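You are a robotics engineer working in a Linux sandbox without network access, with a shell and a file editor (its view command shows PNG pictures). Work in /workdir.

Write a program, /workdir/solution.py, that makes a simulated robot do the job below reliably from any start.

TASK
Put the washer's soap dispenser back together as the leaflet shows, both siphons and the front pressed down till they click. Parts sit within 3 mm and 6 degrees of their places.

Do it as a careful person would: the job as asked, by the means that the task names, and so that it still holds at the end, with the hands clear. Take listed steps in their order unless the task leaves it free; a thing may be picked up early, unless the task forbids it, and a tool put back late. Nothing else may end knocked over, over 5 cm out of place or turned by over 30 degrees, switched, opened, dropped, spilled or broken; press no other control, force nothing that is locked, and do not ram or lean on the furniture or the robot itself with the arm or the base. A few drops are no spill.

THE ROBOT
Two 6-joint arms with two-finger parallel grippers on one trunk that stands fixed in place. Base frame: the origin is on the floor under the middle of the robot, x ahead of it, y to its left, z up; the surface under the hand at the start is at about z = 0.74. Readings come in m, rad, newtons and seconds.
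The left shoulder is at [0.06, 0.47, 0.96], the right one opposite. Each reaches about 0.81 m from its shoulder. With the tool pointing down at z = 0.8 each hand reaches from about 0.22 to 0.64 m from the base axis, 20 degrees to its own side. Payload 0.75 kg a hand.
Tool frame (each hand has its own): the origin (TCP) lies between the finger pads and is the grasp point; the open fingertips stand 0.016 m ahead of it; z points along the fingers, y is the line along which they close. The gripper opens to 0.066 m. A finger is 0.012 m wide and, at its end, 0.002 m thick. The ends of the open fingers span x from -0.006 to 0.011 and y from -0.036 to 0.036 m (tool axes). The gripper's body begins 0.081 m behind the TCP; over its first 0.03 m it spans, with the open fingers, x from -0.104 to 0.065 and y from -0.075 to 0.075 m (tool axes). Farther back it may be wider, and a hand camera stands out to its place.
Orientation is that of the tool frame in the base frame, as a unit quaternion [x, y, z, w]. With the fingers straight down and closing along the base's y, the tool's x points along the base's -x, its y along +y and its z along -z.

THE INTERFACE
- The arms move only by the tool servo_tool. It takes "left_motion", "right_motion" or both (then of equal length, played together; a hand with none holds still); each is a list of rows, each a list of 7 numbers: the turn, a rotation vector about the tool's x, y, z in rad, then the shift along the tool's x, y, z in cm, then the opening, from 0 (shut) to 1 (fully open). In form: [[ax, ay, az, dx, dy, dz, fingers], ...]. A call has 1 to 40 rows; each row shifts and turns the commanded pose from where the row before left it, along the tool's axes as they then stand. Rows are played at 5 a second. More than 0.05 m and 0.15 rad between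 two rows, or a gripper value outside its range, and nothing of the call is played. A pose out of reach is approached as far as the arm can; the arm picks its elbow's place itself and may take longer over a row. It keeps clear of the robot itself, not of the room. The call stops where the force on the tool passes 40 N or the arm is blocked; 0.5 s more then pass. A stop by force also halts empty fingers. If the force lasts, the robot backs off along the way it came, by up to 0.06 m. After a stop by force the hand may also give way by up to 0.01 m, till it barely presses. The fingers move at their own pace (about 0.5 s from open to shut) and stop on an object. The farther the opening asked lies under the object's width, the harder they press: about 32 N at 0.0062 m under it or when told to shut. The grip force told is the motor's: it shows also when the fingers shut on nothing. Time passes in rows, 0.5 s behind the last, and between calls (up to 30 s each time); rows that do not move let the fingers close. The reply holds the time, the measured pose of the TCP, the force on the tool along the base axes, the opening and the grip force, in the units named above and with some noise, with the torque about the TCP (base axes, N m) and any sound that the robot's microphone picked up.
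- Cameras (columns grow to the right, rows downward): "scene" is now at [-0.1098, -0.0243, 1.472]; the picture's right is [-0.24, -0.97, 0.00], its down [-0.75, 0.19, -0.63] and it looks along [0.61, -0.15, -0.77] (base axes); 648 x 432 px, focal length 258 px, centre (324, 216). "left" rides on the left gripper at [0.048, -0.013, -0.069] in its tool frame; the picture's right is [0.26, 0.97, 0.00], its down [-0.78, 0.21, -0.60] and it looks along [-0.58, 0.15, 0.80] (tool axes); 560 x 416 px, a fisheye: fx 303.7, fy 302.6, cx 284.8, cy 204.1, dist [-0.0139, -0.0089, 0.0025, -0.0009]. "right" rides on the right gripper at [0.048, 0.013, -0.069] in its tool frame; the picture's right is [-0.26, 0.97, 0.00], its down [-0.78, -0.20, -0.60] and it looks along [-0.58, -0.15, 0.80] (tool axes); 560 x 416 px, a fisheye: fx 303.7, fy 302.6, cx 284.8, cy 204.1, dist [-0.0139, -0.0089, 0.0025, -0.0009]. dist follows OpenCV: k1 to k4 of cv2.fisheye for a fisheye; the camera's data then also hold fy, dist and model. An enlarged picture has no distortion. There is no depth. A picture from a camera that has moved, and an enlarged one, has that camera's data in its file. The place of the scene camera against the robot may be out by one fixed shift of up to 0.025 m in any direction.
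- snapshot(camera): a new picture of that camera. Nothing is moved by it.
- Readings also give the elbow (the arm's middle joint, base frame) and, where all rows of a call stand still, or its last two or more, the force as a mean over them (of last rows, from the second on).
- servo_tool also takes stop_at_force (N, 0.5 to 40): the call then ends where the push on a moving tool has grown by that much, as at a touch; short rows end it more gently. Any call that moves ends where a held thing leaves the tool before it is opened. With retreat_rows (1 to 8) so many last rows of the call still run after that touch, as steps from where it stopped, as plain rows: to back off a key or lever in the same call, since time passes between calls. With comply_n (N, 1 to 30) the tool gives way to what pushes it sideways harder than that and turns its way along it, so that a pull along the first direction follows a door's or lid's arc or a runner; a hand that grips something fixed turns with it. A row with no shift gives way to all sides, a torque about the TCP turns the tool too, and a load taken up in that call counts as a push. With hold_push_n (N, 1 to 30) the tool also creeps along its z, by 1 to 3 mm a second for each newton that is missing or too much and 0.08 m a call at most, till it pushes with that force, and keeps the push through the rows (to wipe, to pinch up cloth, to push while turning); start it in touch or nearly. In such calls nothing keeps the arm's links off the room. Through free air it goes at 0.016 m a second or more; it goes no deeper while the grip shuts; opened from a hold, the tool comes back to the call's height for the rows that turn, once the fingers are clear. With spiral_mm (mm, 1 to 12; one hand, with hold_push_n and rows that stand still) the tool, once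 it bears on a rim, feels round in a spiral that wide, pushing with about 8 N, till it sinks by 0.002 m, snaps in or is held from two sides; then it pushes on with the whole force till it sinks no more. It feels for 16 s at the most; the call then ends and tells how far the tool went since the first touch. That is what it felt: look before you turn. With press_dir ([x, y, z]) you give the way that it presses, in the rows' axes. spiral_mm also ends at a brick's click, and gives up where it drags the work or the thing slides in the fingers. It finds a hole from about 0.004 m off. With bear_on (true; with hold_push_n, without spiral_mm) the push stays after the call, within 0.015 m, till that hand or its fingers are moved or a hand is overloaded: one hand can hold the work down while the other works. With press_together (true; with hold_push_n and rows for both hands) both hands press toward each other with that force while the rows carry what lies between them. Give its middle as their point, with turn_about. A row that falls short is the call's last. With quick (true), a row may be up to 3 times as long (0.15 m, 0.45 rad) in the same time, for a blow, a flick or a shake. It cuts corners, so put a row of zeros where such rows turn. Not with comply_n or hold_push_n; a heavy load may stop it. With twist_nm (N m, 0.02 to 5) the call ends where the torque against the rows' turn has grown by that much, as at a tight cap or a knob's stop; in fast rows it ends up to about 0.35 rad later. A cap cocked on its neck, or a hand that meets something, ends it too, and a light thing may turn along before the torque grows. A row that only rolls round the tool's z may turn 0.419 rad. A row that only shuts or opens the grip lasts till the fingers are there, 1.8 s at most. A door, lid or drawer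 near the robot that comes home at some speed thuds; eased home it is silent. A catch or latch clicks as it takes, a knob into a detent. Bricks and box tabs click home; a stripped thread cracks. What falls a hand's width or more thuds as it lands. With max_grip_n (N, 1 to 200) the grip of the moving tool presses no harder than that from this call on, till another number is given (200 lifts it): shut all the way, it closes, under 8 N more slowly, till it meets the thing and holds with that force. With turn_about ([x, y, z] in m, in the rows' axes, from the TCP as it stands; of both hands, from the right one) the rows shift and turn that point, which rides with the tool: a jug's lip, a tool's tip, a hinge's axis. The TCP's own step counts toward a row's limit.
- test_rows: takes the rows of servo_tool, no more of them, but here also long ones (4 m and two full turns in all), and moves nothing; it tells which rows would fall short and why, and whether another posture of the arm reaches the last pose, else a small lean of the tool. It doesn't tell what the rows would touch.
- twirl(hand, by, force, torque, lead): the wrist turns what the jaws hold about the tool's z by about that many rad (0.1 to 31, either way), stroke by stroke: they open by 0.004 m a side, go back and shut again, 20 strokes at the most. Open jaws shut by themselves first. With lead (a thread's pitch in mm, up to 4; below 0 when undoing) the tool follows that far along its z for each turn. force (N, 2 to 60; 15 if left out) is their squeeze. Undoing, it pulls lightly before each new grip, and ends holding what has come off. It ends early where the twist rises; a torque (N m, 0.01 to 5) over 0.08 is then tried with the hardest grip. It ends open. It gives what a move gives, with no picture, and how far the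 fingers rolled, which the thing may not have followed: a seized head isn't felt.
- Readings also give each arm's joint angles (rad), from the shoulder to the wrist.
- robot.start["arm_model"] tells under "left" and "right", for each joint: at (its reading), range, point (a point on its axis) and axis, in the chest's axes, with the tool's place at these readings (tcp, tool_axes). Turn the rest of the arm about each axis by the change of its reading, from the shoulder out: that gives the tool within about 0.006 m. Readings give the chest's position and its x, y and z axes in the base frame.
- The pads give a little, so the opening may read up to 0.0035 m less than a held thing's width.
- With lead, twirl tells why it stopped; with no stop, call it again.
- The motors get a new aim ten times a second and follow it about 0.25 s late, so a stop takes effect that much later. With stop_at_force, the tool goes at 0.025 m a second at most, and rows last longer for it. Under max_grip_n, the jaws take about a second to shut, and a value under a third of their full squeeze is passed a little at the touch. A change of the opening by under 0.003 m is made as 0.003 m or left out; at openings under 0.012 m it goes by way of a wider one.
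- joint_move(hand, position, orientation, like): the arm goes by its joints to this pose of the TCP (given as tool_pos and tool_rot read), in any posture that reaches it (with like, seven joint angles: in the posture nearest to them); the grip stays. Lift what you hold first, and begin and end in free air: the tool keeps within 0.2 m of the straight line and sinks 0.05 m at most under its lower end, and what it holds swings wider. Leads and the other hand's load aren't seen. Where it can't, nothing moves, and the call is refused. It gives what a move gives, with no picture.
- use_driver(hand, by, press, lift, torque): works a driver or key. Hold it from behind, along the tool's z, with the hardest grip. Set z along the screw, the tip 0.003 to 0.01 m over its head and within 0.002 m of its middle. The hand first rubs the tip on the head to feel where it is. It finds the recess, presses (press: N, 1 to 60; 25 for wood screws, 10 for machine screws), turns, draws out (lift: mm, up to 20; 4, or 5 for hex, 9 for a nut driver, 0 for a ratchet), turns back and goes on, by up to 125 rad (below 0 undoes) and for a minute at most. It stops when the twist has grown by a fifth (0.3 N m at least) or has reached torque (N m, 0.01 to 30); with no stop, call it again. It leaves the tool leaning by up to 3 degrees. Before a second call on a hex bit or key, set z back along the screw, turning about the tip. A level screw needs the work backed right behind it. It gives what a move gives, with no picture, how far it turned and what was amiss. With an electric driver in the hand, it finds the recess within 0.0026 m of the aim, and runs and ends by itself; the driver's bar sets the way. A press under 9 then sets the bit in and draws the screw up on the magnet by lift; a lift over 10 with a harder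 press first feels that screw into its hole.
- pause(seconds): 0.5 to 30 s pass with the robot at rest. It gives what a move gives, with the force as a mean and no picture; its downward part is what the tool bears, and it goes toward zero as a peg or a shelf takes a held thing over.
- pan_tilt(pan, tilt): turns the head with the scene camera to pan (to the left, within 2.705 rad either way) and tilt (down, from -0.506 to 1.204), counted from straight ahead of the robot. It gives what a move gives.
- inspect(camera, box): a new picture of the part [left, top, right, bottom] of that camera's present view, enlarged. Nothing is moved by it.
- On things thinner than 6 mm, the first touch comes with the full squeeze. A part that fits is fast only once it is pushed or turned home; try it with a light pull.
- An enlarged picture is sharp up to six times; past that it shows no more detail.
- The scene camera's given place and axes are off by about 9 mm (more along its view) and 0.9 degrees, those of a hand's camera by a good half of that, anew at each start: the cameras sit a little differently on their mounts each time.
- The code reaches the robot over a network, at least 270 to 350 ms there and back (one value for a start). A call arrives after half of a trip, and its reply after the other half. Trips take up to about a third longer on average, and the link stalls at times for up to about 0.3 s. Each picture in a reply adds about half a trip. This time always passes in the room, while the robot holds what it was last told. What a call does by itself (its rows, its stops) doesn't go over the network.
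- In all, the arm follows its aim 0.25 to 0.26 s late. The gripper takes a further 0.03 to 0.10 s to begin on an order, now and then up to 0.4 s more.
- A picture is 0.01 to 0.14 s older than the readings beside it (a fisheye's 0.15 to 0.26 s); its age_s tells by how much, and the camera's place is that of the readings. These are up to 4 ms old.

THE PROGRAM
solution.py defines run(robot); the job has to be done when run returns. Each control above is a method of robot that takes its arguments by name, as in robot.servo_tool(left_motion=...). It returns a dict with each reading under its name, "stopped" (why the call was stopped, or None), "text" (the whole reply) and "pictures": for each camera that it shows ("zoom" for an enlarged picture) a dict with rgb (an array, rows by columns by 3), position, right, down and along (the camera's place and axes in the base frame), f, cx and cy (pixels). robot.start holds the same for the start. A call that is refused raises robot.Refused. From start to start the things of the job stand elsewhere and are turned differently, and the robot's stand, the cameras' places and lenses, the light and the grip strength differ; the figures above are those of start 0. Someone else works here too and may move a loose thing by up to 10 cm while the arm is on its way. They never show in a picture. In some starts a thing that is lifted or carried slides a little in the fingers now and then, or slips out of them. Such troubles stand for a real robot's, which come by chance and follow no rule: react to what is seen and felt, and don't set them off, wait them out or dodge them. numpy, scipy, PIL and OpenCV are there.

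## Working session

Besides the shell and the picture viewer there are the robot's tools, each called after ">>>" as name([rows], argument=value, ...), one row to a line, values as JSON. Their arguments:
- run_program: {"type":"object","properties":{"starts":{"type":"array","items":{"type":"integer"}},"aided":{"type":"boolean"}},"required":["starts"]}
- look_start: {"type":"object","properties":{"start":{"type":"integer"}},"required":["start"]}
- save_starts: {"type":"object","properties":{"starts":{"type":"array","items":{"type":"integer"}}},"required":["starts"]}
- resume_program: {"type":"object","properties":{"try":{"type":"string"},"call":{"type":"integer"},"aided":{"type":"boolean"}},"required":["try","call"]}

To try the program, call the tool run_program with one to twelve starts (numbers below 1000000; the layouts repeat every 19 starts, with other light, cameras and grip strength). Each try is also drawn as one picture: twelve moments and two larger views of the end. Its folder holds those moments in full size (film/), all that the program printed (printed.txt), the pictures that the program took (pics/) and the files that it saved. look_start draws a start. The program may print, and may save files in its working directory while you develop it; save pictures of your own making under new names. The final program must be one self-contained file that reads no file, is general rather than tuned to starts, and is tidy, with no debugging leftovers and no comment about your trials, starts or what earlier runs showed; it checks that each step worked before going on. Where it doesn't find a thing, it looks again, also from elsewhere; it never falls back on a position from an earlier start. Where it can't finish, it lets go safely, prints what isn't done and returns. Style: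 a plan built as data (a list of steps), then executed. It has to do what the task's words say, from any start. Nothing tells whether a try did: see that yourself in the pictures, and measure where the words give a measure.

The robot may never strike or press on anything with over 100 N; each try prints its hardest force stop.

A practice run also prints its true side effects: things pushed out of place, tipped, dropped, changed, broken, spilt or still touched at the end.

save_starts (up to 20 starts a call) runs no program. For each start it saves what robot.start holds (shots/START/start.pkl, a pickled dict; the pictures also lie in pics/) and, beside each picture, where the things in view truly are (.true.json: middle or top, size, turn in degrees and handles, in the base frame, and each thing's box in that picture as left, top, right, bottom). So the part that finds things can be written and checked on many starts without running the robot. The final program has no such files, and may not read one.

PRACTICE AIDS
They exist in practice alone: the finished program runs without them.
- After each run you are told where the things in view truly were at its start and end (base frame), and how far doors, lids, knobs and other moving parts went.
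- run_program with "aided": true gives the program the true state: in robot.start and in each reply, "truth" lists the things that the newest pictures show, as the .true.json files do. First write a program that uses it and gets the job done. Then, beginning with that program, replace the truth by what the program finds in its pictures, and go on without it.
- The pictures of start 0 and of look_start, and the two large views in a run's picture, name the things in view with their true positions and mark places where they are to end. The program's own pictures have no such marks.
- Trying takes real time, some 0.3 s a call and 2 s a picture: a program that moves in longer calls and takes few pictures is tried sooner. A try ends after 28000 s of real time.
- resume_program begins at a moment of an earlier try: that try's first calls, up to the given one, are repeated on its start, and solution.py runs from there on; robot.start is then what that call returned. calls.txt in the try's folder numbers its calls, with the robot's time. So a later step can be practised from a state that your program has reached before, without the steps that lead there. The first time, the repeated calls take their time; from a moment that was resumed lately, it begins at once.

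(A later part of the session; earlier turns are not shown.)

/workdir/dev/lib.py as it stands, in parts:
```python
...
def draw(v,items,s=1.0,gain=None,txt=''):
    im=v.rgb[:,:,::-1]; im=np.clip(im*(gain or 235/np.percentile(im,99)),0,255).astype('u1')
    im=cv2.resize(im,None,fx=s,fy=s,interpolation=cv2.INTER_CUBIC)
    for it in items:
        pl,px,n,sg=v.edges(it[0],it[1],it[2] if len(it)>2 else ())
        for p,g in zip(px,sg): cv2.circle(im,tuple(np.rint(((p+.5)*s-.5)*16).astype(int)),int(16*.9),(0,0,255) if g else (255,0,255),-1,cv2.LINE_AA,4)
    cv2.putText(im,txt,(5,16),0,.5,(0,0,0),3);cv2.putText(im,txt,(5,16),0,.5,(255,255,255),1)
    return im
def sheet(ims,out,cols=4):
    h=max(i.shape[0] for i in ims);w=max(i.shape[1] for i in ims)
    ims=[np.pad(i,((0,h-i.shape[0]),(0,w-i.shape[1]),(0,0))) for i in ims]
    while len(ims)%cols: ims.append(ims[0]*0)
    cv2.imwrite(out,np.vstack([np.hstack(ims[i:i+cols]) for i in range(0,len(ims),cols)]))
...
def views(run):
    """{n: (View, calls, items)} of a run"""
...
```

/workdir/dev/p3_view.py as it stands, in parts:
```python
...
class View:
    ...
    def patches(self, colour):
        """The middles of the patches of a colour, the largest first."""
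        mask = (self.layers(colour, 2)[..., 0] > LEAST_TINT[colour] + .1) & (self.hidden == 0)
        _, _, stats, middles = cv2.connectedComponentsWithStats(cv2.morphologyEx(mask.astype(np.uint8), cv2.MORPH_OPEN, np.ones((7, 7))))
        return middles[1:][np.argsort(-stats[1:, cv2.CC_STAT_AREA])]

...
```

```bash
cd /workdir/dev; sed -n 1,330p p7_job.py
```

```text
class Part:
    """How a part is held and where it belongs. Lengths in mm, angles in degrees."""

    def __init__(self, seat, tab, thick, tips, lean, way, within, spots, clicks=False, turns=(0, 180)):
        self.seat = pose(np.array(seat) * MM)               # in the tray's frame
        self.tab = flat(tab[0] * MM, 0, 0, tab[1] * DEG)    # the fingers close along its y
        self.thick, self.tips = thick * MM, tips * MM       # what lies between the pads, and the height of the fingertips
        self.lean = lean * DEG                              # the best lean of the hand
        self.way = np.array(way) * MM                       # the way in, counted from the seat; it begins in free air
        self.within = within * MM                           # how exactly it has to begin
        self.clicks, self.turns = clicks, np.array(turns) * DEG
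        # Where else to take it once it has toppled: a point, the axis that the fingers close along, what lies between them.
        self.spots = [(pose(np.array(point) * MM, ACROSS[axis]), span * MM) for point, axis, span in spots]


def straight(*heights):
    return [(0, 0, z) for z in heights]


ACROSS = {"x": (0, 0, np.pi / 2), "y": (0, 0, 0), "z": (np.pi / 2, 0, 0)}
BY_THE_BODY = ([((x, 0, z), "y", 45) for x in (-28, 0, 28) for z in (9, 20)]
               + [((x, y, 20), "z", 40) for x in (-30, 30) for y in (-19, 19)] + [((x, 0, 20), "z", 40) for x in (-38, 38)])
BY_THE_STEM = [((0, 0, z), axis, 14) for z in (9, 17) for axis in "xy"]
BY_THE_EDGES = [((0, 0, z), "y", 58) for z in (12, 22)] + [((0, y, 16), "x", 3.2) for y in (-21, 0, 21)]
BY_A_HOOK = [((-12, y, 45), "y", 26.4) for y in (-43.1, 43.1)]

# The front goes down outside the wall, comes up against it, and feels from side to side for its hooks to drop in.
HOOK_ON = [(4, 0, 53), (4, 0, 39), (-2, 0, 27), (-2.5, 0, 18), (-3, 2.5, 17.5), (-3.5, -2.5, 17), (-3.5, 0, 16), (-3.5, 0, 8), (-3.5, 0, 0)]

PARTS = {
    "insert": Part((-76.75, 31, 4.2), (0, 90), 6, 41, -20, straight(49, 37, 25, 12, 0), 1.3, BY_THE_BODY),
    "bleach siphon": Part((5, 31, 7), (0, 0), 6, 39, -15, straight(32.5, 22, 11, 0), .9, BY_THE_STEM, clicks=True),
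    "softener siphon": Part((78, 31, 7), (0, 0), 6, 39, -15, straight(32.5, 22, 11, 0), .9, BY_THE_STEM, clicks=True),
    "divider": Part((-20, -27.5, 4.2), (0, 0), 27.6, 46.5, -15, straight(49, 37, 25, 12, 0), 1.1, BY_THE_EDGES),
    "front": Part((130.3, 0, 0), (4, 90), 18, 59, 0, HOOK_ON, 1.3, BY_A_HOOK, clicks=True, turns=(0,)),
}


# ---------------------------------------------------------------- the job

TABLE = 0.74
CLEAR = TABLE + .108                # a height that is clear of everything on the table
GAPE = 18 * MM                      # how much wider than a thing the fingers open to take it
FEEL = [(0, 0), (1.5, 0), (0, 1.5), (-1.5, 0), (0, -1.5), (3, 0), (0, 3), (-3, 0), (0, -3), (3, 0), (0, 0)]     # mm
PARK = {"left": flat(.42, .33, 1.02, 0) @ DOWN, "right": flat(.42, -.38, 1.02, 0) @ DOWN}
MEETING = (.38, -.02, .97)          # where one hand passes a part to the other
UP = np.array([0, 0, 1.])

# A way to take a thing: the tool's pose and the direction that it comes from, both in the thing's frame.
Grip = collections.namedtuple("Grip", "arm hold up thick by_tab")


def pinch(height, yaw=0.0, lean=0.0):
    """The tool's pose with its pads round the z axis and its fingertips down to that height."""
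    tips = (-7 * MM * np.sin(lean), 0, height + 4.8 * MM * abs(np.sin(lean)))
    return flat(0, 0, 0, yaw) @ pose(tips) @ DOWN @ pose(turn=(0, lean, 0)) @ pose(-TIPS)


def opening(thick):
    return min(thick + GAPE, Arm.FULL_WIDTH)


def box_round(middle, reach):
    """The corners of a flat box on the table."""
    return np.array([(middle[0] + x, middle[1] + y, TABLE + z) for x in (-reach[0], reach[0]) for y in (-reach[1], reach[1]) for z in (0, .06)])


def lying(name):
    """Turns that topple a part, spread over the ways in which it can lie."""
    if name == "front":
        return [pose(turn=(0, side * np.pi / 2, 0)) for side in (1, -1)]
    return [pose(turn=(0, tilt, 0)) @ flat(0, 0, 0, yaw) for tilt in np.array([25, 47, 67, 90, 115, 143, 170]) * DEG
            for yaw in np.linspace(0, np.pi, 2 * int(3.6 * np.sin(tilt) + .5), endpoint=False)]


def best(options):
    return max(options, key=lambda option: option[0], default=(None, None))[1]


class Job:
    """What is known of the table, and the steps of the plan."""

    def __init__(self, robot):
        self.left, self.right, self.head = Arm(robot, "left"), Arm(robot, "right"), Head(robot)
        self.where = {}     # the pose of each thing, as last seen
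        self.board = None   # and of the draining board
        self.seated = []    # the parts that are in the tray
        self.load = None    # the part in a hand
        self.grip = None    # how it was taken
        self.held = None    # its pose in the tool's frame
        self.picked = None  # its pose where it was picked up

    def other_arm(self, arm):
        return self.left if arm is self.right else self.right

    def carries(self, arm):
        return bool(self.load) and arm is self.grip.arm

    def loose(self):
        return [name for name in PARTS if name not in self.seated + [self.load]]

    # ---- looking

    def others(self, name):
        """The things that may hide the named one or be in the way."""
        return [(SHAPES[other], T) for other, T in self.where.items() if other not in [name] + self.seated * (name == "tray")]

    def riders(self, name):
        return [(SHAPES[part], PARTS[part].seat) for part in self.seated if name == "tray"]

    def found(self, name, T):
        self.where[name] = T
        if name == "tray":
            self.where.update({part: T @ PARTS[part].seat for part in self.seated})

    def scan(self, view, name, middle, reach):
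        """The best fit of a thing within reach of a spot: upright and turned any way, or else toppled."""
        shape = SHAPES[name]
        if name == "tray":
            return view.find(shape, flat(*middle, TABLE, 0), reach, np.pi, rise=.03, tip=DEG, riders=self.riders(name), tries=6)
        tray = [(SHAPES["tray"], self.where["tray"])]
        fits = [view.find(shape, flat(*middle, TABLE + 4 * MM, yaw), reach, np.pi / 2, 5 * MM, (4 if name == "insert" else 1) * DEG, tray, tries=6)
                for yaw in (np.pi / 2, -np.pi / 2)[:3 - len(PARTS[name].turns)]]
        upright = max(fits, key=lambda fit: fit.merit)
        if upright.quality > .7:
            return upright
        pixels = [None]
        if shape.colour in LEAST_TINT:
            pixels = [pixel for pixel in view.patches(shape.colour) if np.abs(view.spot(pixel, TABLE)[:2] - middle).max() < reach + .05][:2]
        fits = [upright._replace(merit=1.1 * upright.merit)]
        for pixel, turn in itertools.product(pixels, lying(name)):
            height = TABLE + 6 * MM - shape.bottom(turn @ pose(-shape.middle))
            spot, near = ((*middle, height), reach) if pixel is None else (view.spot(pixel, height), 20 * MM)
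            fits.append(view.find(shape, pose(spot) @ turn @ pose(-shape.middle), near, np.pi, 15 * MM, 10 * DEG, tray, tries=2))
        return max(fits, key=lambda fit: fit.merit)

    def views(self, name):
        """Pictures to look for a thing in, each with the middle and the reach of what it covers."""
        if name in self.where:
            spot = self.where[name][:2, 3]
            yield self.head.look(box_round(spot, .13 + SHAPES[name].bounds[1, [0, 0]] / 2)), spot, .13
        for spot in ((.4, 0), (.4, -.3), (.4, .3)):
            yield self.head.look(box_round(spot, (.22, .24))), spot, .2
        for arm, spot in ((self.right, (.38, -.35)), (self.right, (.38, -.1)), (self.left, (.38, .15))):
            if not self.carries(arm):
                arm.move(flat(spot[0] - .08, spot[1], TABLE + .22, 0) @ DOWN)
                view = arm.look()
                arm.move(PARK[arm.side])
                yield view, spot, .16

    def search(self, name):
        """Look for a thing from one place after another."""
        for view, spot, reach in self.views(name):
            for other, T in self.where.items():
                if other not in (name, "tray") and name != "tray":
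                    view.cover(apply(inv(view.camera) @ T, SHAPES[other].corners), 2)
            fit = self.scan(view, name, spot, reach)
            if fit.quality > .5:
                return self.found(name, fit.T)
        raise Trouble("the %s is not in sight" % name, name)

    def survey(self):
        """Find everything with the scene camera."""
        fit = self.scan(self.head.look(box_round((.41, .12), (.19, .24))), "tray", (.42, .14), .13)
        self.found("tray", fit.T) if fit.quality > .55 else self.search("tray")
        tray = self.where["tray"]
        self.head.shift[2] += TABLE - tray[2, 3]
        self.found("tray", flat(*tray[:2, 3], TABLE, yaw_of(tray)))
        view = self.head.look(box_round((.4, -.27), (.18, .29)))
        self.board = view.find(SHAPES["board"], flat(.4, -.27, TABLE, -np.pi / 2), .12, .4, tip=DEG).T
        for name in PARTS:
            fit = self.scan(view, name, (.4, -.13 if name == "insert" else -.3), .2)
            self.found(name, fit.T) if fit.quality > .5 else self.search(name)
            view.cover(apply(inv(view.camera) @ self.where[name], SHAPES[name].corners), 2)

    def align_head(self, offset):
        """A hand has found a part that far from where the scene camera put it: the same goes for the others."""
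        if np.linalg.norm(offset) < 40 * MM:
            self.head.shift, self.board = self.head.shift + offset, nudge(self.board, offset)
            self.where.update({name: nudge(self.where[name], offset) for name in self.loose()})

    def find_near(self, view, name, reach, tip=None):
        """Find a thing in a hand's picture within reach of where it was last seen, unless it shows better farther off."""
        shape, guess, beside = SHAPES[name], self.where[name], (self.others(name), self.riders(name))
        fit = view.find(shape, guess, reach, min(8 * DEG, 4 * reach), min(reach / 2, 12 * MM), tip or min(4 * DEG, 2.6 * reach),
                        *beside, tries=8 if reach > 20 * MM else 4)
        if fit.quality < .55:
            far = view.find(shape, guess, .1, 30 * DEG, 8 * MM, 2 * DEG, *beside)
            fit = far if far.merit > 1.25 * fit.merit else fit
        if fit.quality < (.3 if name == "tray" else .4) or np.abs(gap(guess, fit.T)[:3]).max() > 1.3 * reach + 10 * MM:
            raise Trouble("the %s is not where it was" % name, name)
        return fit.T

    def see(self, arm, name, reach, tip=None):
        """Take a picture of a thing with a hand's camera and find it there."""
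        points = apply(self.where[name], [c + d * reach for c in SHAPES[name].corners for d in (-1, 1)])
        return self.find_near(arm.look(None if name == "tray" else points), name, reach, tip)

    # ---- moving

    def over(self, arm, T):
        """The pose raised until the fingers and what they hold are clear of everything."""
        lowest = min(apply(T, TIPS)[2], SHAPES[self.load].bottom(T @ self.held) if self.carries(arm) else np.inf)
        return lifted(T, max(0, CLEAR - lowest))

    def rise(self, arm):
        goal = self.over(arm, arm.tool)
        if goal[2, 3] > arm.tool[2, 3] + 5 * MM:
            arm.move(goal, .06)

    def before(self, name, grip, spare):
        """The tool's pose for a grip, drawn back until the fingertips are that far from the thing."""
        depth = (SHAPES[name].corners @ grip.up).max() - apply(grip.hold, TIPS) @ grip.up
        return self.where[name] @ pose(grip.up * (depth + spare)) @ grip.hold

    def take(self, name, grip):
        """Come up to a thing, led by the hand's camera, and shut the fingers on it. Returns its pose in the hand."""
        arm, side = grip.arm, grip.arm.side
        arm.grip(opening(grip.thick))
        try:
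            for _ in range(4):
                arm.settle(self.before(name, grip, 5 * MM), .8 * MM, PADS)
                self.found(name, self.see(arm, name, 10 * MM))
                up, to_go = self.where[name][:3, :3] @ grip.up, gap(arm.tool, self.where[name] @ grip.hold)[:3]
                if np.linalg.norm(np.cross(to_go, up)) < 1.5 * MM:
                    break
            arm.shift(up * (to_go @ up))
        except Trouble as trouble:
            raise Trouble(str(trouble), name)
        self.found(name, self.see(arm, name, 5 * MM))
        if np.linalg.norm(gap(arm.tool, self.where[name] @ grip.hold)[:3]) > 6 * MM:
            raise Trouble("the %s hand has not got round the %s" % (side, name))
        held = inv(arm.tool) @ self.where[name]
        arm.grip(0)
        if abs(arm.width - grip.thick) > 2.2 * MM + .06 * grip.thick:
            raise Trouble("the %s hand has missed the %s" % (side, name), name)
        return held

    def let_go(self, arm):
        arm.grip(arm.width + 15 * MM)
        if self.carries(arm):
            self.load = None
        self.rise(arm)

    def park(self, arm):
        """Move a hand out of the way, opening it first unless it carries a part."""
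        if arm.opening == 0 and not self.carries(arm):
            self.let_go(arm)
        self.rise(arm)
        if np.linalg.norm(gap(arm.tool, PARK[arm.side])[:3]) > .03:
            arm.move(PARK[arm.side])

    def clear_away(self):
        for arm in sorted((self.left, self.right), key=self.carries):
            self.park(arm)

    def get_ready(self):
        """Park the hands and find the fingers in their cameras, if need be against another background."""
        self.clear_away()
        for arm in (self.left, self.right):
            arm.find_fingers()
            for back in (.13, .18):
                if arm.sureness < .72:
                    arm.move(nudge(PARK[arm.side], np.array([-back, 0, -back / 2])))
                    arm.find_fingers()
            if not arm.sureness:
                raise Trouble("the %s hand's fingers are not seen" % arm.side)
        self.clear_away()

    def recover(self, trouble):
        """Back off after a trouble, and find again what has gone."""
        lost = [trouble.lost]
        if self.load:
            arm, name = self.grip.arm, self.load
            arm.grip(0)
            if arm.clicked and PARTS[name].clicks:
                self.load = None
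                self.seated.append(name)
            elif arm.width < 2 * MM:
                self.where[name], self.load, lost = arm.tool @ self.held, None, lost + [name]
        self.clear_away()
        for name in ["tray"] + self.loose():
            if name in lost:
                self.search(name)

    # ---- the tray

    def bring_tray(self):
        """Take the tray by its middle wall and set it beside the board, front end first."""
        self.clear_away()
        arm, tray = self.right if self.carries(self.left) else self.left, self.where["tray"]
        loose = [(SHAPES[name], self.where[name]) for name in self.loose()]
        edge = max(apply(T, shape.corners)[:, 1].max() for shape, T in loose + [(SHAPES["board"], self.board)])
        spin, goal = (.35, edge + .16), flat(.372, max(.02, edge + .076), TABLE, np.pi)
        holds = [pose((8 * MM, 3.5 * MM, 0)) @ pinch((43.5 if self.seated else 32) * MM, yaw) for yaw in (0, np.pi)]
        stops = [flat(*spin, TABLE, yaw) for yaw in (yaw_of(tray), np.pi) if abs(wrap(yaw_of(tray) - np.pi)) > 5 * DEG] + [goal]
        hold = max(holds, key=lambda hold: min(.5, *(arm.room(T @ hold) for T in [tray] + stops)) - .05 * abs(wrap(yaw_of(goal @ hold @ DOWN) + .8)))
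        arm.move(self.over(arm, tray @ hold))
        self.found("tray", arm.level(self.see(arm, "tray", 45 * MM), yaw_of(tray)))
        offset = (self.where["tray"] - tray)[:3, 3]
        hold = inv(self.take("tray", Grip(arm, hold, UP, 3 * MM, False)))
        for T in [self.where["tray"]] + [nudge(T, np.array([0, offset[1], self.where["tray"][2, 3] - TABLE])) for T in stops]:
            arm.move(lifted(T @ hold, 8 * MM), .1)
            self.found("tray", T)
        arm.move(lifted(T @ hold, -MM), .03)
        self.clear_away()
        self.search("tray")
        miss = gap(nudge(self.where["tray"], offset), T)
        if np.hypot(*miss[:2]) > .04 or abs(miss[5]) > 12 * DEG:
            raise Trouble("the tray has not come along")

    # ---- choosing a grip

    def room(self, arm, T):
        return min(arm.room(lifted(T, dz)) for dz in (0, CLEAR - TABLE))

    def seat_for(self, name, arm, hold):
        """The way round in its seat (tray's frame) that leaves the arm most room with that hold, and that room."""
        seats = [PARTS[name].seat @ flat(0, 0, 0, turn) for turn in PARTS[name].turns]
        return max(((self.room(arm, self.where["tray"] @ seat @ hold), seat) for seat in seats), key=lambda option: option[0])

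    def tab_grips(self, name, arm):
        """The grips on a part's tab with which the arm reaches its seat, each with its worth."""
        part = PARTS[name]
        for yaw, lean in itertools.product((0, np.pi), np.arange(-35, 11, 5) * DEG):
            hold = part.tab @ pinch(part.tips, yaw, lean)
            room = self.seat_for(name, arm, hold)[0]
            if room > 0:
```

```bash
cd /workdir/dev; sed -n 330,620p p7_job.py
```

```text
            if room > 0:
                yield min(room, .3) - .2 * abs(lean - part.lean) - 2 * (lean - part.lean) ** 2, Grip(arm, hold, UP, part.thick, True)

    def other_grips(self, name, arm):
        """The grips from above on a toppled part, with the fingertips no lower than just on the table."""
        shape, T = SHAPES[name], self.where[name]
        for (spot, thick), roll, flip in itertools.product(PARTS[name].spots, np.arange(0, 360, 12) * DEG, (0, np.pi)):
            tool = T @ spot @ pose(turn=(0, roll, 0)) @ flat(0, 0, 0, flip) @ pose(-PADS)
            if tool[2, 2] < -.7:
                hand = gripper(opening(thick))
                sunk = max(0, shape.bottom(T) - 1.5 * MM - hand.bottom(tool))
                hold = inv(T) @ lifted(tool, sunk)
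                if sunk < 6.5 * MM and not any(shape.meets(gripper(width), hold, MM) for width in (opening(thick), thick + 7 * MM)):
                    yield -1 - tool[2, 2] - 40 * sunk, Grip(arm, hold, -hold[:3, 2], thick, False)

    def reachable(self, name, grips):
        """Those of the grips that can be had where the part lies, marked down where the hand comes near other things."""
        shape, T = SHAPES[name], self.where[name]
        for worth, grip in grips:
            tool, hand = T @ grip.hold, gripper(opening(grip.thick))
            room = self.room(grip.arm, tool) if tool[2, 2] < -.7 and hand.bottom(tool) > shape.bottom(T) - 2 * MM else -1
            if room > 0:
                near = sum(any(other.meets(hand, inv(at) @ tool, margin) for other, at in self.others(name)) for margin in (-2 * MM, 2 * MM))
                yield worth + min(room, .3) - .4 * near - .3 * (grip.arm is self.left), grip

    def meeting(self, name, first):
        """The pose in which to hold out a part taken with the first grip, and the other hand's grip on its tab."""
        giver, taker, options = first.arm, self.other_arm(first.arm), []
        for worth, second in self.tab_grips(name, taker):
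            if not gripper(first.thick).meets(gripper(opening(second.thick)), inv(first.hold) @ second.hold, 4 * MM):
                a, b = first.hold[:3, 2], second.hold[:3, 2]
                facing = aligned([unit(a - b), unit(a + b)], [(0, 1 if giver is self.right else -1, 0), -UP]) @ pose(-first.hold[:3, 3])
                for turn in itertools.product((0, .3, -.3), (0, .4, -.4), (0,)):
                    T = pose(MEETING, turn) @ facing
                    room = min(giver.room(T @ first.hold), taker.room(T @ second.hold))
                    if room > .1:
                        options.append((worth + min(room, .5) - .1 * np.abs(turn).sum(), (T, second)))
        return best(options)

    def choose(self, name):
        """The best grip on a part: by its tab, or else one that leaves the tab free for the other hand."""
        arms = (self.right, self.left)
        options = list(self.reachable(name, [option for arm in arms for option in self.tab_grips(name, arm)]))
        if tilt_of(self.where[name]) > 25 * DEG:
            others = self.reachable(name, [option for arm in arms for option in self.other_grips(name, arm)])
            others = sorted(others, key=lambda option: -option[0])[:24]
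            options += itertools.islice(((worth, grip) for worth, grip in others if self.meeting(name, grip)), 1)
        return best(options)

    # ---- a part

    def pinched(self, name, held):
        """The pose in the hand with the tab flat between the pads."""
        tab = held @ PARTS[name].tab
        across = tab[:3, 1] * np.sign(tab[1, 1])
        held = pose(PADS, np.cross(across, [0, 1, 0])) @ pose(-PADS) @ held
        return nudge(held, np.array([0, -(held @ PARTS[name].tab)[1, 3], 0]))

    def check_load(self):
        if self.grip.arm.width < 2 * MM:
            raise Trouble("the %s has slipped out of the fingers" % self.load)

    def see_load(self, view):
        """Find how the part lies between the pads: it may have slid or swung there."""
        arm, name, fits = self.grip.arm, self.load, []
        for drop, swing in itertools.product((0, 6 * MM, 12 * MM), (0, -9 * DEG, 9 * DEG)):
            slip = pose(PADS + drop * -arm.tool[2, :3], (0, swing, 0)) @ pose(-PADS)
            start = inv(arm.eye) @ self.pinched(name, slip @ self.held)
            lever = np.eye(6)
            lever[:3, 3:] = np.cross(apply(inv(arm.eye), PADS) - start[:3, 3], np.eye(3))
            axes = np.kron(np.eye(2), arm.eye[:3, :3]) @ lever
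            belief = axes.T @ np.diag(np.array([3 * MM, .7 * MM, 3 * MM, .7 * DEG, 5 * DEG, .7 * DEG]) ** -2.) @ axes
            fits.append(view.fit(SHAPES[name], start, belief, [(SHAPES["tray"], inv(view.camera) @ self.where["tray"])]))
            if fits[0].quality > .65:
                break
        fit = max(fits, key=lambda fit: fit.quality + .08 * (fit is fits[0]))
        if fit.quality < .25:
            raise Trouble("the %s is not seen in the hand" % name)
        self.held = arm.eye @ fit.T
        self.where[name] = arm.tool @ self.held

    def see_both(self, reach):
        """Look at the held part and the tray in one picture."""
        self.check_load()
        arm, first = self.grip.arm, reach > 20 * MM
        view = arm.look()
        self.see_load(view)
        tray = self.find_near(view, "tray", reach, (3 if first else .4) * DEG)
        self.found("tray", arm.level(tray) if first else tray)

    def approach(self, name, grip):
        """Look at a part from some way off, on the way to a grip. Returns how far it is from where it was thought."""
        arm, guess = grip.arm, self.where[name]
        arm.grip(opening(grip.thick))
        arm.move(self.over(arm, self.before(name, grip, 42 * MM)))
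        self.found(name, self.see(arm, name, 35 * MM, (4 if tilt_of(guess) < 10 * DEG else 8) * DEG))
        return gap(guess, self.where[name])

    def hold(self, name, grip):
        held = self.take(name, grip)
        self.load, self.grip, self.held = name, grip, self.pinched(name, held) if grip.by_tab else held
        grip.arm.clicked = False

    def fetch(self, name):
        """Take a part from the table and lift it."""
        grip = self.choose(name)
        if grip is None and tilt_of(self.where[name]) < 25 * DEG:
            self.bring_tray()
            grip = self.choose(name)
        if grip is None:
            raise Trouble("no hand can take the %s where it lies" % name, name)
        self.park(self.other_arm(grip.arm))
        offset, seen = self.approach(name, grip), self.where[name]
        if tilt_of(seen) < 10 * DEG:
            self.align_head(offset[:3] * [1, 1, 0])
            self.found(name, seen)
        elif np.linalg.norm(offset[3:]) > 6 * DEG:
            grip = self.choose(name) or grip
            self.park(self.other_arm(grip.arm))
            self.approach(name, grip)
        self.hold(name, grip)
        self.picked = self.where[name]
        self.rise(grip.arm)
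        self.check_load()

    def hand_over(self):
        """Hold a part that had toppled out to the other hand, which takes it by its tab."""
        name, giver = self.load, self.grip.arm
        plan = self.meeting(name, self.grip._replace(hold=inv(self.held)))
        if plan is None:
            raise Trouble("the other hand cannot take over the %s" % name)
        giver.move(lifted(giver.tool, max(0, MEETING[2] - 40 * MM - giver.tool[2, 3])))
        giver.move(plan[0] @ inv(self.held))
        self.check_load()
        self.found(name, giver.tool @ self.held)
        self.approach(name, plan[1])
        self.hold(name, plan[1])
        self.let_go(giver)
        giver.shift(-70 * MM * giver.tool[:3, 2], .06)
        self.park(giver)

    def line_up(self, seat):
        """Hold the part where its way in begins. Returns how much too low it is."""
        arm, part = self.grip.arm, PARTS[self.load]
        start = pose(part.way[0]) @ seat
        for higher in (12 * MM, 0, 0, 0, 0):
            goal = lifted(self.where["tray"] @ start, higher) @ inv(self.held)
            arm.settle(goal, 3 * MM if higher else .7 * part.within, self.held[:3, 3])
            self.see_both((9 if higher else 6) * MM)
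            miss = gap(arm.tool @ self.held, self.where["tray"] @ start)
            if not higher and np.hypot(*miss[:2]) < part.within and np.linalg.norm(miss[3:]) < 1.5 * DEG:
                break
        if np.hypot(*miss[:2]) > 4 * MM:
            raise Trouble("the %s does not line up with its seat" % self.load)
        return miss[2]

    def let_down(self, too_low):
        """Follow the part's way in, feeling round where it catches. Returns whether it has gone in."""
        arm, axes = self.grip.arm, self.where["tray"][:3, :3]
        steps = np.diff(PARTS[self.load].way, axis=0)
        steps[0, 2] += too_low
        for step, after in zip(steps, [*steps[1:], None]):
            short = arm.shift(axes @ step)[2]
            if short < -4 * MM and (after is None or after[2] < -2 * MM):
                for aside in np.diff(FEEL, axis=0) * MM:
                    short = arm.shift(axes @ [*aside, 0])[2]
                    if short > -2.5 * MM:
                        break
                else:
                    return arm.clicked or after is None and short > -7 * MM
        return True

    def lower(self):
        """Carry the part to the tray and let it down into its seat."""
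        arm, name = self.grip.arm, self.load
        if self.seat_for(name, arm, inv(self.held))[0] < 0:
            self.bring_tray()
        seat = self.seat_for(name, arm, inv(self.held))[1]
        aside = np.array([0, 50 * MM * np.sign(arm.chain.shoulder[1]), 0])
        arm.move(self.over(arm, nudge(self.where["tray"] @ seat @ inv(self.held), aside)))
        self.see_both(30 * MM)
        arm.move(self.over(arm, self.where["tray"] @ seat @ inv(self.held)))
        for _ in range(4):
            too_low, top = self.line_up(seat), arm.tool[2, 3]
            if self.let_down(too_low):
                return self.check_load()
            arm.shift([0, 0, top + 10 * MM - arm.goal_pose[2, 3]])
            self.see_both(12 * MM)
        raise Trouble("the %s does not go into its seat" % name)

    def off_seat(self, name):
        """Look at a part in the tray. Returns how far (m) and by what turn (rad) it is off its seat."""
        arm, part = self.grip.arm, PARTS[name]
        self.found("tray", arm.level(self.see(arm, "tray", 14 * MM)))
        self.found(name, self.see(arm, name, 14 * MM))
        return min((gap(self.where["tray"] @ part.seat @ flat(0, 0, 0, turn), self.where[name]) for turn in part.turns),
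                   key=lambda miss: abs(miss[5]))

    def put_in(self, name):
        """Fetch a part and set it into its seat, where it has to click or to be seen in place."""
        if name in self.seated:
            return
        if not self.load:
            self.fetch(name)
        if not self.grip.by_tab:
            self.hand_over()
        self.lower()
        arm, part = self.grip.arm, PARTS[name]
        self.where[name] = arm.tool @ self.held
        arm.press(34 if part.clicks else 4, 10 * MM)
        if part.clicks and not arm.clicked:
            raise Trouble("the %s has not clicked" % name)
        self.let_go(arm)
        if not part.clicks:
            miss = self.off_seat(name)
            if np.hypot(*miss[:2]) > 5 * MM or miss[2] > 4 * MM or np.linalg.norm(miss[3:]) > 6 * DEG:
                raise Trouble("the %s is not in its seat" % name)
        self.seated.append(name)
        self.found("tray", self.where["tray"])

    def put_back(self):
        """Set the part in the hand down where it was picked up."""
        arm = self.grip.arm
        goal = self.picked @ inv(self.held) if self.room(arm, self.picked @ inv(self.held)) > 0 else None
        if goal is None:
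            goal = PARK[arm.side]
            goal = lifted(goal, TABLE + 6 * MM - SHAPES[self.load].bottom(goal @ self.held))
        arm.move(self.over(arm, goal))
        arm.settle(lifted(goal, 40 * MM))
        for _ in range(8):
            if arm.shift([0, 0, -5 * MM])[2] < -3 * MM:
                break
        self.let_go(arm)

    def give_up(self):
        """Leave the hands empty and clear."""
        for action in [self.clear_away] + [self.put_back, self.clear_away] * bool(self.load):
            try:
                action()
            except Trouble as trouble:
                print("While letting go:", trouble)


PLAN = [
    ("get_ready",),
    ("survey",),
    ("bring_tray",),
    ("put_in", "insert"),
    ("put_in", "bleach siphon"),
    ("put_in", "softener siphon"),
    ("put_in", "divider"),
    ("put_in", "front"),
    ("clear_away",),
]
TRIES = 6


def run(robot):
    job = Job(robot)
    for number, (step, *things) in enumerate(PLAN):
        trouble = None
        for _ in range(TRIES):
            try:
                if trouble:
                    job.recover(trouble)
                getattr(job, step)(*things)
                break
            except (Trouble, robot.Refused) as new:
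                trouble = new if isinstance(new, Trouble) else Trouble(str(new))
                print("Trouble:", trouble)
        else:
            job.give_up()
            print("Not done:", "; ".join(" ".join(left) for left in PLAN[number:]))
            return
    print("The dispenser is put together.")
```

```bash
cd /workdir/dev; cat mk.py dbg.py lib.py t23.py sm.py lg.sh sh.py
```

```text
"""mk.py [final | RUN CALL]: builds solution.py"""
import sys,glob,pickle,base64,zlib,os,re
D=os.path.dirname(os.path.abspath(__file__))
src=''.join(open(f).read() for f in sorted(glob.glob(D+'/p[0-9]_*.py')))
a=sys.argv[1:]
if a[:1]!=['final']:
    res=''
    if a:
        st=pickle.load(open(f'{D}/../runs/{a[0]}/start.pkl','rb'))
        res=base64.b64encode(zlib.compress(pickle.dumps((st,int(a[1]),pickle.load(open(f'{D}/../runs/{a[0]}/state{int(a[1]):03d}.pkl','rb')))))).decode()
    src+=open(D+'/dbg.py').read()+'_RESUME = %r\n'%res
compile(src,'s','exec'); open(D+'/../solution.py','w').write(src)


# ================================================================ development hooks
import pickle as _pk, time as _time, traceback as _tb
np.set_printoptions(precision=1, suppress=True, linewidth=200)
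_LOG = open("log.txt", "w"); _S = dict(n=0, depth=0, t=0, view=None, items=[], job=None, tag="")
_NAME = {id(s): n for n, s in SHAPES.items()}
def _log(*a): print("%3d %5.0f" % (_S["n"], _S["t"]), "  " * _S["depth"] + " ".join(str(x) for x in a), file=_LOG, flush=True)
def _f(d): return "%s mm %s deg" % (d[:3] * 1e3, d[3:] / DEG)
def _p(T): return "(%.1f %.1f %.1f) yaw %.1f tilt %.1f" % (*(T[:3, 3] * 1e3), yaw_of(T) / DEG, tilt_of(T) / DEG)
def _flush():
    v = _S["view"]
    if v is None: return
    im = v.rgb[:, :, ::-1]; im = np.ascontiguousarray(np.clip(im * 235 / np.percentile(im, 99), 0, 255).astype("u1"))
    txt = ["%d %s" % (v._n, v._tag)]
    for shape, T, others, q in _S["items"]:
        _, px, _, sg = v.edges(shape, T, others)
        for p in px: cv2.circle(im, tuple(np.rint(p * 16).astype(int)), 13, (0, 0, 255) if _NAME.get(id(shape)) == "tray" else (255, 0, 255), -1, cv2.LINE_AA, 4)
        txt.append("%s %.2f" % (_NAME.get(id(shape), "")[:6], q))
    for c, w in (((0, 0, 0), 3), ((255, 255, 255), 1)): cv2.putText(im, " ".join(txt), (5, 18), 0, .55, c, w)
    cv2.imwrite("v%03d.jpg" % v._n, im, [cv2.IMWRITE_JPEG_QUALITY, 85])
    with open("views.pkl", "ab") as f: _pk.dump((cv2.imencode(".png", v.rgb.astype("u1"))[1], v.f, v.centre, v._n, v._tag, v.camera, np.packbits(v.hidden), v._calls, [(_NAME.get(id(s)), T, [(_NAME[id(a)], b) for a, b in o], q) for s, T, o, q in _S["items"]]), f)
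    _S["view"] = None
_vi = View.__init__
def _init(self, p):
    _flush(); _vi(self, p); self._n, self._tag, self._calls, self._in = _S["n"], _S["tag"], [], 0; _S["view"], _S["items"] = self, []
View.__init__ = _init
_find, _fit = View.find, View.fit
def _findw(self, shape, guess, *a, **k):
    self._in += 1; t = _time.process_time(); F = _find(self, shape, guess, *a, **k); self._in -= 1
    back = inv(self.camera); self._calls.append((_NAME[id(shape)], guess, a, {**k, **{o: [(_NAME[id(s)], T) for s, T in k.get(o, ())] for o in ("others", "riders")}}))
    if self is _S["view"]: _S["items"].append((shape, back @ F.T, [(s, back @ T) for s, T in k.get("others", ())], F.quality))
    _log("find", _NAME[id(shape)], "q%.2f m%.1f" % (F.quality, F.merit), _p(F.T), "d", _f(gap(guess, F.T)), "%.1fs" % (_time.process_time() - t)); return F
def _fitw(self, shape, start, belief, others=(), **k):
    F = _fit(self, shape, start, belief, others, **k)
    if not self._in and id(shape) in _NAME:
        _S["fits"].append((shape, F.T, others, F.quality))
    return F
View.find = _findw
View.fit = lambda self, shape, start, belief, others=(), blurs=(3, 2, 1.2, 1.2), riders=(): _fitw(self, shape, start, belief, others, blurs=blurs, riders=riders)
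def _wrap(cls, name, after):
    f = getattr(cls, name)
    def g(self, *a, **k):
        n = _S["n"]; r = f(self, *a, **k); _log(name, after(self, a, k, r, _S["n"] - n)); return r
    setattr(cls, name, g)
_wrap(Arm, "move", lambda s, a, k, r, n: "%s bend %.2f miss %s" % (_p(a[0] @ DOWN), s.q[2], _f(gap(a[0], s.tool))))
_wrap(Arm, "settle", lambda s, a, k, r, n: "x%d bend %.2f miss %s" % (n, s.q[2], _f(gap(a[0], s.tool))))
_wrap(Arm, "shift", lambda s, a, k, r, n: "%s short %s F %s" % (np.array(a[0]) * 1e3, r * 1e3, s.force))
_wrap(Arm, "press", lambda s, a, k, r, n: "clicked %s after %d" % (s.clicked, n))
_wrap(Arm, "_bear", lambda s, a, k, r, n: "%.0f N: %s F %s clicks %d w %.1f" % (a[0], _p(s.tool @ DOWN), s.force, s.clicked, s.width * 1e3))
_wrap(Arm, "grip", lambda s, a, k, r, n: "%.1f -> %.1f" % (a[0] * 1e3, s.width * 1e3))
_wrap(Arm, "find_fingers", lambda s, a, k, r, n: "%s %s" % (r, s.eye[:3, 3] * 1e3))
_wrap(Arm, "level", lambda s, a, k, r, n: "bias %s" % (s.bias[3:] / DEG))
_fo = Arm._follow
def _follow(self, *legs):
    _fo(self, *legs)
    with open("joints.pkl", "ab") as f: _pk.dump((_S["n"], self.side, len(legs), [np.array(l) for l in legs], self.q, self.sag, self.way, self.force), f)
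Arm._follow = _follow
_S["fits"] = []; _sl = Job.see_load
def _see_load(self, view):
    _S["fits"].clear(); before = self.held
    try: _sl(self, view)
    finally:
        fs = _S["fits"]; it = max(fs, key=lambda it: it[3] + .08 * (it is fs[0])); _S["items"].append(it)
        _log("fit", self.load, "q%.2f first %.2f" % (it[3], fs[0][3]), "d", _f(gap(before, self.held)))
Job.see_load = _see_load
def _rel(job, name):
    T = inv(job.where["tray"] @ PARTS[name].seat) @ job.right.tool @ job.held
    if T[0, 0] < 0: T = T @ flat(0, 0, 0, np.pi)
    return "off seat " + _f(gap(np.eye(4), T)) + " pads " + _f(gap(np.eye(4), inv(job.held) @ pose(PADS)))[:20]
_wrap(Job, "see_both", lambda s, a, k, r, n: _rel(s, s.load))
_wrap(Job, "off_seat", lambda s, a, k, r, n: "%s %s" % (a[0], _f(r)))
_wrap(Job, "line_up", lambda s, a, k, r, n: "%d calls" % n)
_wrap(Job, "choose", lambda s, a, k, r, n: "room %.2f hold %s" % (r[0], _p(r[1] @ DOWN)))
def _step(name):
    f = getattr(Job, name)
    def g(self, *a, **k):
        _S["job"] = self; _S["tag"] = " ".join([name, *[x for x in a if isinstance(x, str)]]); _log("==", _S["tag"])
        if _S["depth"] == 0:
            with open("state%03d.pkl" % _S["n"], "wb") as o: _pk.dump((name, [x if isinstance(x, str) else (str(x), x.lost) for x in a], _state(self), _S.get("step")), o)
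            if name != "recover": _S["step"] = (name, *a)
        _S["depth"] += 1
        try: return f(self, *a, **k)
        except Trouble as e: _log("!! TROUBLE", e); raise
        finally: _S["depth"] -= 1
    setattr(Job, name, g)
def _state(job):
    plain = lambda o: {k: v for k, v in vars(o).items() if k not in ("robot", "chain")}
    return {k: plain(v) if isinstance(v, (Arm, Head)) else v for k, v in vars(job).items()}
for _n in {s[0] for s in PLAN} - {"clear_away"} | {"recover"}: _step(_n)
class _Robot:
    def __init__(self, r): self._r, self.start, self.Refused = r, r.start, r.Refused
    def __getattr__(self, name):
        def call(**k):
            r = getattr(self._r, name)(**k); _S["n"] += 1; _S["t"] = r.get("time", _S["t"])
            extra = [l for l in r["text"].splitlines() if not l.startswith(("time", "left_", "right_", "chest", "head", "left joints", "right joints", "stops so far"))]
            if name == "servo_tool" and extra: _log("   >", " | ".join(extra)[:260])
            return r
        return call
_run = run
def run(robot):
    try:
        if _RESUME:
            import base64, zlib
            start, n, (name, a, state, step) = _pk.loads(zlib.decompress(base64.b64decode(_RESUME)))
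            r = _Robot(robot); r.start = start; _S["n"] = n
            with open("start.pkl", "wb") as o: _pk.dump(start, o)
            for side in ("left", "right", "scene"): start["pictures"][side]["rgb"] = np.zeros(start["pictures"][side]["rgb"], "u1")
            def init(job, robot):
                job.left, job.right, job.head = Arm(r, "left"), Arm(r, "right"), object.__new__(Head); job.head.robot = r
                for k, v in state.items():
                    if k in ("left", "right", "head"): vars(getattr(job, k)).update(v)
                    else: setattr(job, k, v)
                if name == "recover": _S["step"] = step; job.recover(Trouble(*a[0]))
            Job.__init__ = init
            del PLAN[:PLAN.index(step if name == "recover" else (name, *a))]
            _run(r)
        else:
            with open("start.pkl", "wb") as o: _pk.dump({**{k: v for k, v in robot.start.items() if k != "truth"}, "pictures": {k: {**v, "rgb": v["rgb"].shape} for k, v in robot.start["pictures"].items()}}, o)
            _run(_Robot(robot))
    except Exception: _log(_tb.format_exc()); print(_tb.format_exc()[-600:])
    finally: _flush()
import os,pickle
D=os.path.dirname(os.path.abspath(__file__))
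for _f in ('p1_geom','p2_shape','p3_view','p4_chain','p5_arm','p6_things','p7_job'): exec(compile(open(f'{D}/{_f}.py').read(),_f,'exec'))
def draw(v,items,s=1.0,gain=None,txt=''):
    im=v.rgb[:,:,::-1]; im=np.clip(im*(gain or 235/np.percentile(im,99)),0,255).astype('u1')
    im=cv2.resize(im,None,fx=s,fy=s,interpolation=cv2.INTER_CUBIC)
    for it in items:
        pl,px,n,sg=v.edges(it[0],it[1],it[2] if len(it)>2 else ())
        for p,g in zip(px,sg): cv2.circle(im,tuple(np.rint(((p+.5)*s-.5)*16).astype(int)),int(16*.9),(0,0,255) if g else (255,0,255),-1,cv2.LINE_AA,4)
    cv2.putText(im,txt,(5,16),0,.5,(0,0,0),3);cv2.putText(im,txt,(5,16),0,.5,(255,255,255),1)
    return im
def sheet(ims,out,cols=4):
    h=max(i.shape[0] for i in ims);w=max(i.shape[1] for i in ims)
    ims=[np.pad(i,((0,h-i.shape[0]),(0,w-i.shape[1]),(0,0))) for i in ims]
    while len(ims)%cols: ims.append(ims[0]*0)
    cv2.imwrite(out,np.vstack([np.hstack(ims[i:i+cols]) for i in range(0,len(ims),cols)]))
np.set_printoptions(precision=2,suppress=True,linewidth=170)
def fmt(d): return f'{d[:3]*1e3} mm {d[3:]/DEG} deg'
def rd(r,h): return pose(r[h+'_tool_pos'],Rotation.from_quat(r[h+'_tool_rot']).as_rotvec())
def unfish(c,f=450,n=560):
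    u,v=np.meshgrid(np.arange(n),np.arange(n)); x=(u+.5-n/2)/f; y=(v+.5-n/2)/f; r=np.hypot(x,y); t=np.arctan(r); k=c['dist']; td=t*(1+k[0]*t**2+k[1]*t**4+k[2]*t**6+k[3]*t**8)
    im=cv2.remap(c['rgb'],(c['cx']-.5+c['f']*td*x/r).astype('f4'),(c['cy']-.5+c['fy']*td*y/r).astype('f4'),cv2.INTER_CUBIC)
    return {**c,'rgb':im,'f':f,'cx':n/2,'cy':n/2}
import json,glob
def views(run):
    """{n: (View, calls, items)} of a run"""
    run=glob.glob('/workdir/runs/'+run+'*')[0]; rec=[]
    with open(run+'/views.pkl','rb') as f:
        while True:
            try: rec.append(pickle.load(f))
            except EOFError: break
    out={}
    for png,f,c,n,tag,cam,hid,calls,items in rec:
        v=View(dict(rgb=cv2.imdecode(png,1),f=f,cx=c[0]+.5,cy=c[1]+.5,right=cam[:3,0],down=cam[:3,1],along=cam[:3,2],position=cam[:3,3])); v.tag=tag
        v.hidden=np.unpackbits(hid)[:v.hidden.size].reshape(v.hidden.shape).copy()
        out[n]=v,[(SHAPES[s],g,a,{**k,**{w:[(SHAPES[o],T) for o,T in k.get(w,())] for w in ('others','riders')}}) for s,g,a,k in calls],[(SHAPES.get(s),T,[(SHAPES[o],U) for o,U in oo],q) for s,T,oo,q in items]
    return out
"""any-pose scan on stored head views"""
from lib import *
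import sys,time
ims=[]
for run,n,name in (('026_start16',77,'bleach siphon'),('026_start17',44,'insert'),('026_start17',47,'insert')):
    v,c,it=views(run)[n]; job=object.__new__(Job); job.where={'tray':flat(.371,.022,.74,np.pi)}; job.seated=[]
    t=time.time(); F=job.scan(v,name,c[0][1][:2,3],.13); t=time.time()-t
    print(run,n,'q%.2f m%.1f'%(F.quality,F.merit),apply(F.T,SHAPES[name].middle)*1e3,'tilt',tilt_of(F.T)/DEG,'bottom',SHAPES[name].bottom(F.T),'%.1fs'%t,len(lying(name)))
    s=3 if n!=47 else .9
    im=draw(v,[(SHAPES[name],inv(v.camera)@F.T)],s); px=(v.project(apply(inv(v.camera)@F.T,SHAPES[name].middle))*s).astype(int)
    ims.append(np.pad(im,((250,250),(250,250),(0,0)))[px[1]:px[1]+500,px[0]:px[0]+500])
sheet(ims,'/tmp/a.jpg',3)
"""sm.py FROM [TO]: short summaries"""
import sys,glob,re
lo=int(sys.argv[1]); hi=int(sys.argv[2]) if len(sys.argv)>2 else 9999
for r in sorted(glob.glob('/workdir/runs/*')):
    n=r.split('/')[-1]
    if not n[:3].isdigit() or not lo<=int(n[:3])<=hi: continue
    try: L=open(r+'/log.txt').read().splitlines()
    except OSError: print(n,'no log'); continue
    print('#',n,L[-1][:9] if L else ''); cur=''; q={}; out=[]
    def flush():
        global cur,q,out
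        if cur and (q or out): print('  ',cur,' '.join('%s%.2f'%kv for kv in q.items()),'|',' '.join(out))
        q={}; out=[]
    lastf=''; lastz=0
    for l in L:
        t=l[10:].strip()
        if t.startswith('=='): flush(); lastz=0; cur=l[:3]+' '+t[3:].replace('put_in ','')[:8]
        elif m:=re.match(r'(find|fit) (\w+).*? q([\d.]+)',t):
            k='h' if m[1]=='fit' else 't' if m[2]=='tray' else 'p'; q[k]=min(q.get(k,1),float(m[3]))
        elif t.startswith('!!'): out.append('@%s %s'%(l[:3],t[11:100].replace('the right hand was stopped: stopped in ','')))
        elif t.startswith('see_both'):
            z=float(re.findall(r'-?[\d.]+',t.split('pads')[1])[2]); off=re.findall(r'-?[\d.]+',t)[:2]
            if abs(z-lastz)>2: out.append('z%.0f'%z); lastz=z
        elif t.startswith('line_up'): out.append('L%s(%s,%s)'%(t.split()[1],*off))
        elif t.startswith('shift') and out and out[-1][0] in 'Ls': out.append('s%.0f'%float(re.search(r'short \[(.*?)\]',t)[1].split()[-1]))
        elif t.startswith('_bear') and not t.startswith('_bear 0'): lastf=t.split()[1]
        elif t.startswith('press'): out.append(('click' if 'True' in t else 'press')+lastf)
        elif t.startswith('off_seat'): out.append('['+' '.join('%.0f'%float(x) for x in re.findall(r'-?[\d.]+',t))+']')
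        elif t.startswith('>') and 'heard: snap' not in t and 'stop' not in t: out.append('@%s %s'%(l[:3],t[:50]))
        elif 'Traceback' in t or 'Error' in l: out.append(l[:100])
    flush()
#!/bin/bash
# lg.sh RUN lo hi [filter]
awk -v lo=$2 -v hi=$3 '$1>=lo && $1<=hi' /workdir/runs/$1*/log.txt | grep -v "stops so far" | grep -Ev "${4:-^$}" | sed -E 's/ +/ /g; s/\[ /[/g; s/ [0-9.]+s$//' | cut -d' ' -f1,3- | cut -c1-160
"""sh.py RUN [from to] [cols] [size]: sheet of the overlays"""
import sys,glob,cv2,numpy as np
a=sys.argv; run=glob.glob('/workdir/runs/'+a[1]+'*')[0]; fs=sorted(glob.glob(run+'/v*.jpg'))
if len(a)>2:
    if ',' in a[2]: fs=[f for f in fs if int(f[-7:-4]) in map(int,a[2].strip(',').split(','))]
    else: lo,hi=map(int,a[2].split('-')); fs=[f for f in fs if lo<=int(f[-7:-4])<=hi]
cols=int(a[3]) if len(a)>3 else 4; n=int(a[4]) if len(a)>4 else 420
ims=[]
for f in fs:
    im=cv2.imread(f); s=n/max(im.shape[:2]); im=cv2.resize(im,None,fx=s,fy=s,interpolation=cv2.INTER_AREA if s<1 else cv2.INTER_CUBIC); ims.append(np.pad(im,((0,n-im.shape[0]),(0,n-im.shape[1]),(0,0))))
while len(ims)%cols: ims.append(ims[0]*0)
cv2.imwrite('/tmp/a.jpg',np.vstack([np.hstack(ims[i:i+cols]) for i in range(0,len(ims),cols)]))
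```

```bash
cd /workdir/dev; cat > t24.py <<'E'
from lib import *
V=views('026_start17'); print([(n,V[n][0].tag,V[n][0].rgb.shape) for n in V if n>38])
ims=[]
for n in (44,47):
    v=V[n][0]; px=v.patches('yellow')[0].astype(int); r=70 if n==44 else 250
    im=np.pad(draw(v,[],1),((r,r),(r,r),(0,0)))[px[1]:px[1]+2*r,px[0]:px[0]+2*r]
    ims.append(cv2.resize(im,(700,700),interpolation=cv2.INTER_CUBIC))
sheet(ims,'/tmp/a.jpg',2)
E
python3 t24.py; ls ../runs/026_start17; cat ../runs/026_start17/printed.txt | tail -30
```

```text
[(44, 'recover', (432, 648, 3)), (47, 'put_in insert', (560, 560, 3)), (49, 'recover', (432, 648, 3)), (52, 'put_in insert', (560, 560, 3)), (54, 'recover', (432, 648, 3)), (57, 'put_in insert', (560, 560, 3)), (59, 'recover', (432, 648, 3)), (62, 'put_in insert', (560, 560, 3))]
calls.txt
film
film.png
joints.pkl
log.txt
pics
printed.txt
solution.py
start.pkl
state002.pkl
state006.pkl
state008.pkl
state025.pkl
state040.pkl
state044.pkl
state047.pkl
state049.pkl
state052.pkl
state054.pkl
state057.pkl
state059.pkl
v005.jpg
v006.jpg
v007.jpg
v008.jpg
v010.jpg
v013.jpg
v015.jpg
v025.jpg
v028.jpg
v032.jpg
v035.jpg
v037.jpg
v044.jpg
v047.jpg
v049.jpg
v052.jpg
v054.jpg
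v057.jpg
v059.jpg
v062.jpg
views.pkl
Trouble: the right hand was stopped: stopped in row 10 (right hand): the held thing left the tool; the commanded pose is now the measured one
Trouble: the insert is not where it was
Trouble: the insert is not where it was
Trouble: the insert is not where it was
Trouble: the insert is not where it was
Not done: put_in insert; put_in bleach siphon; put_in softener siphon; put_in divider; put_in front; clear_away
```

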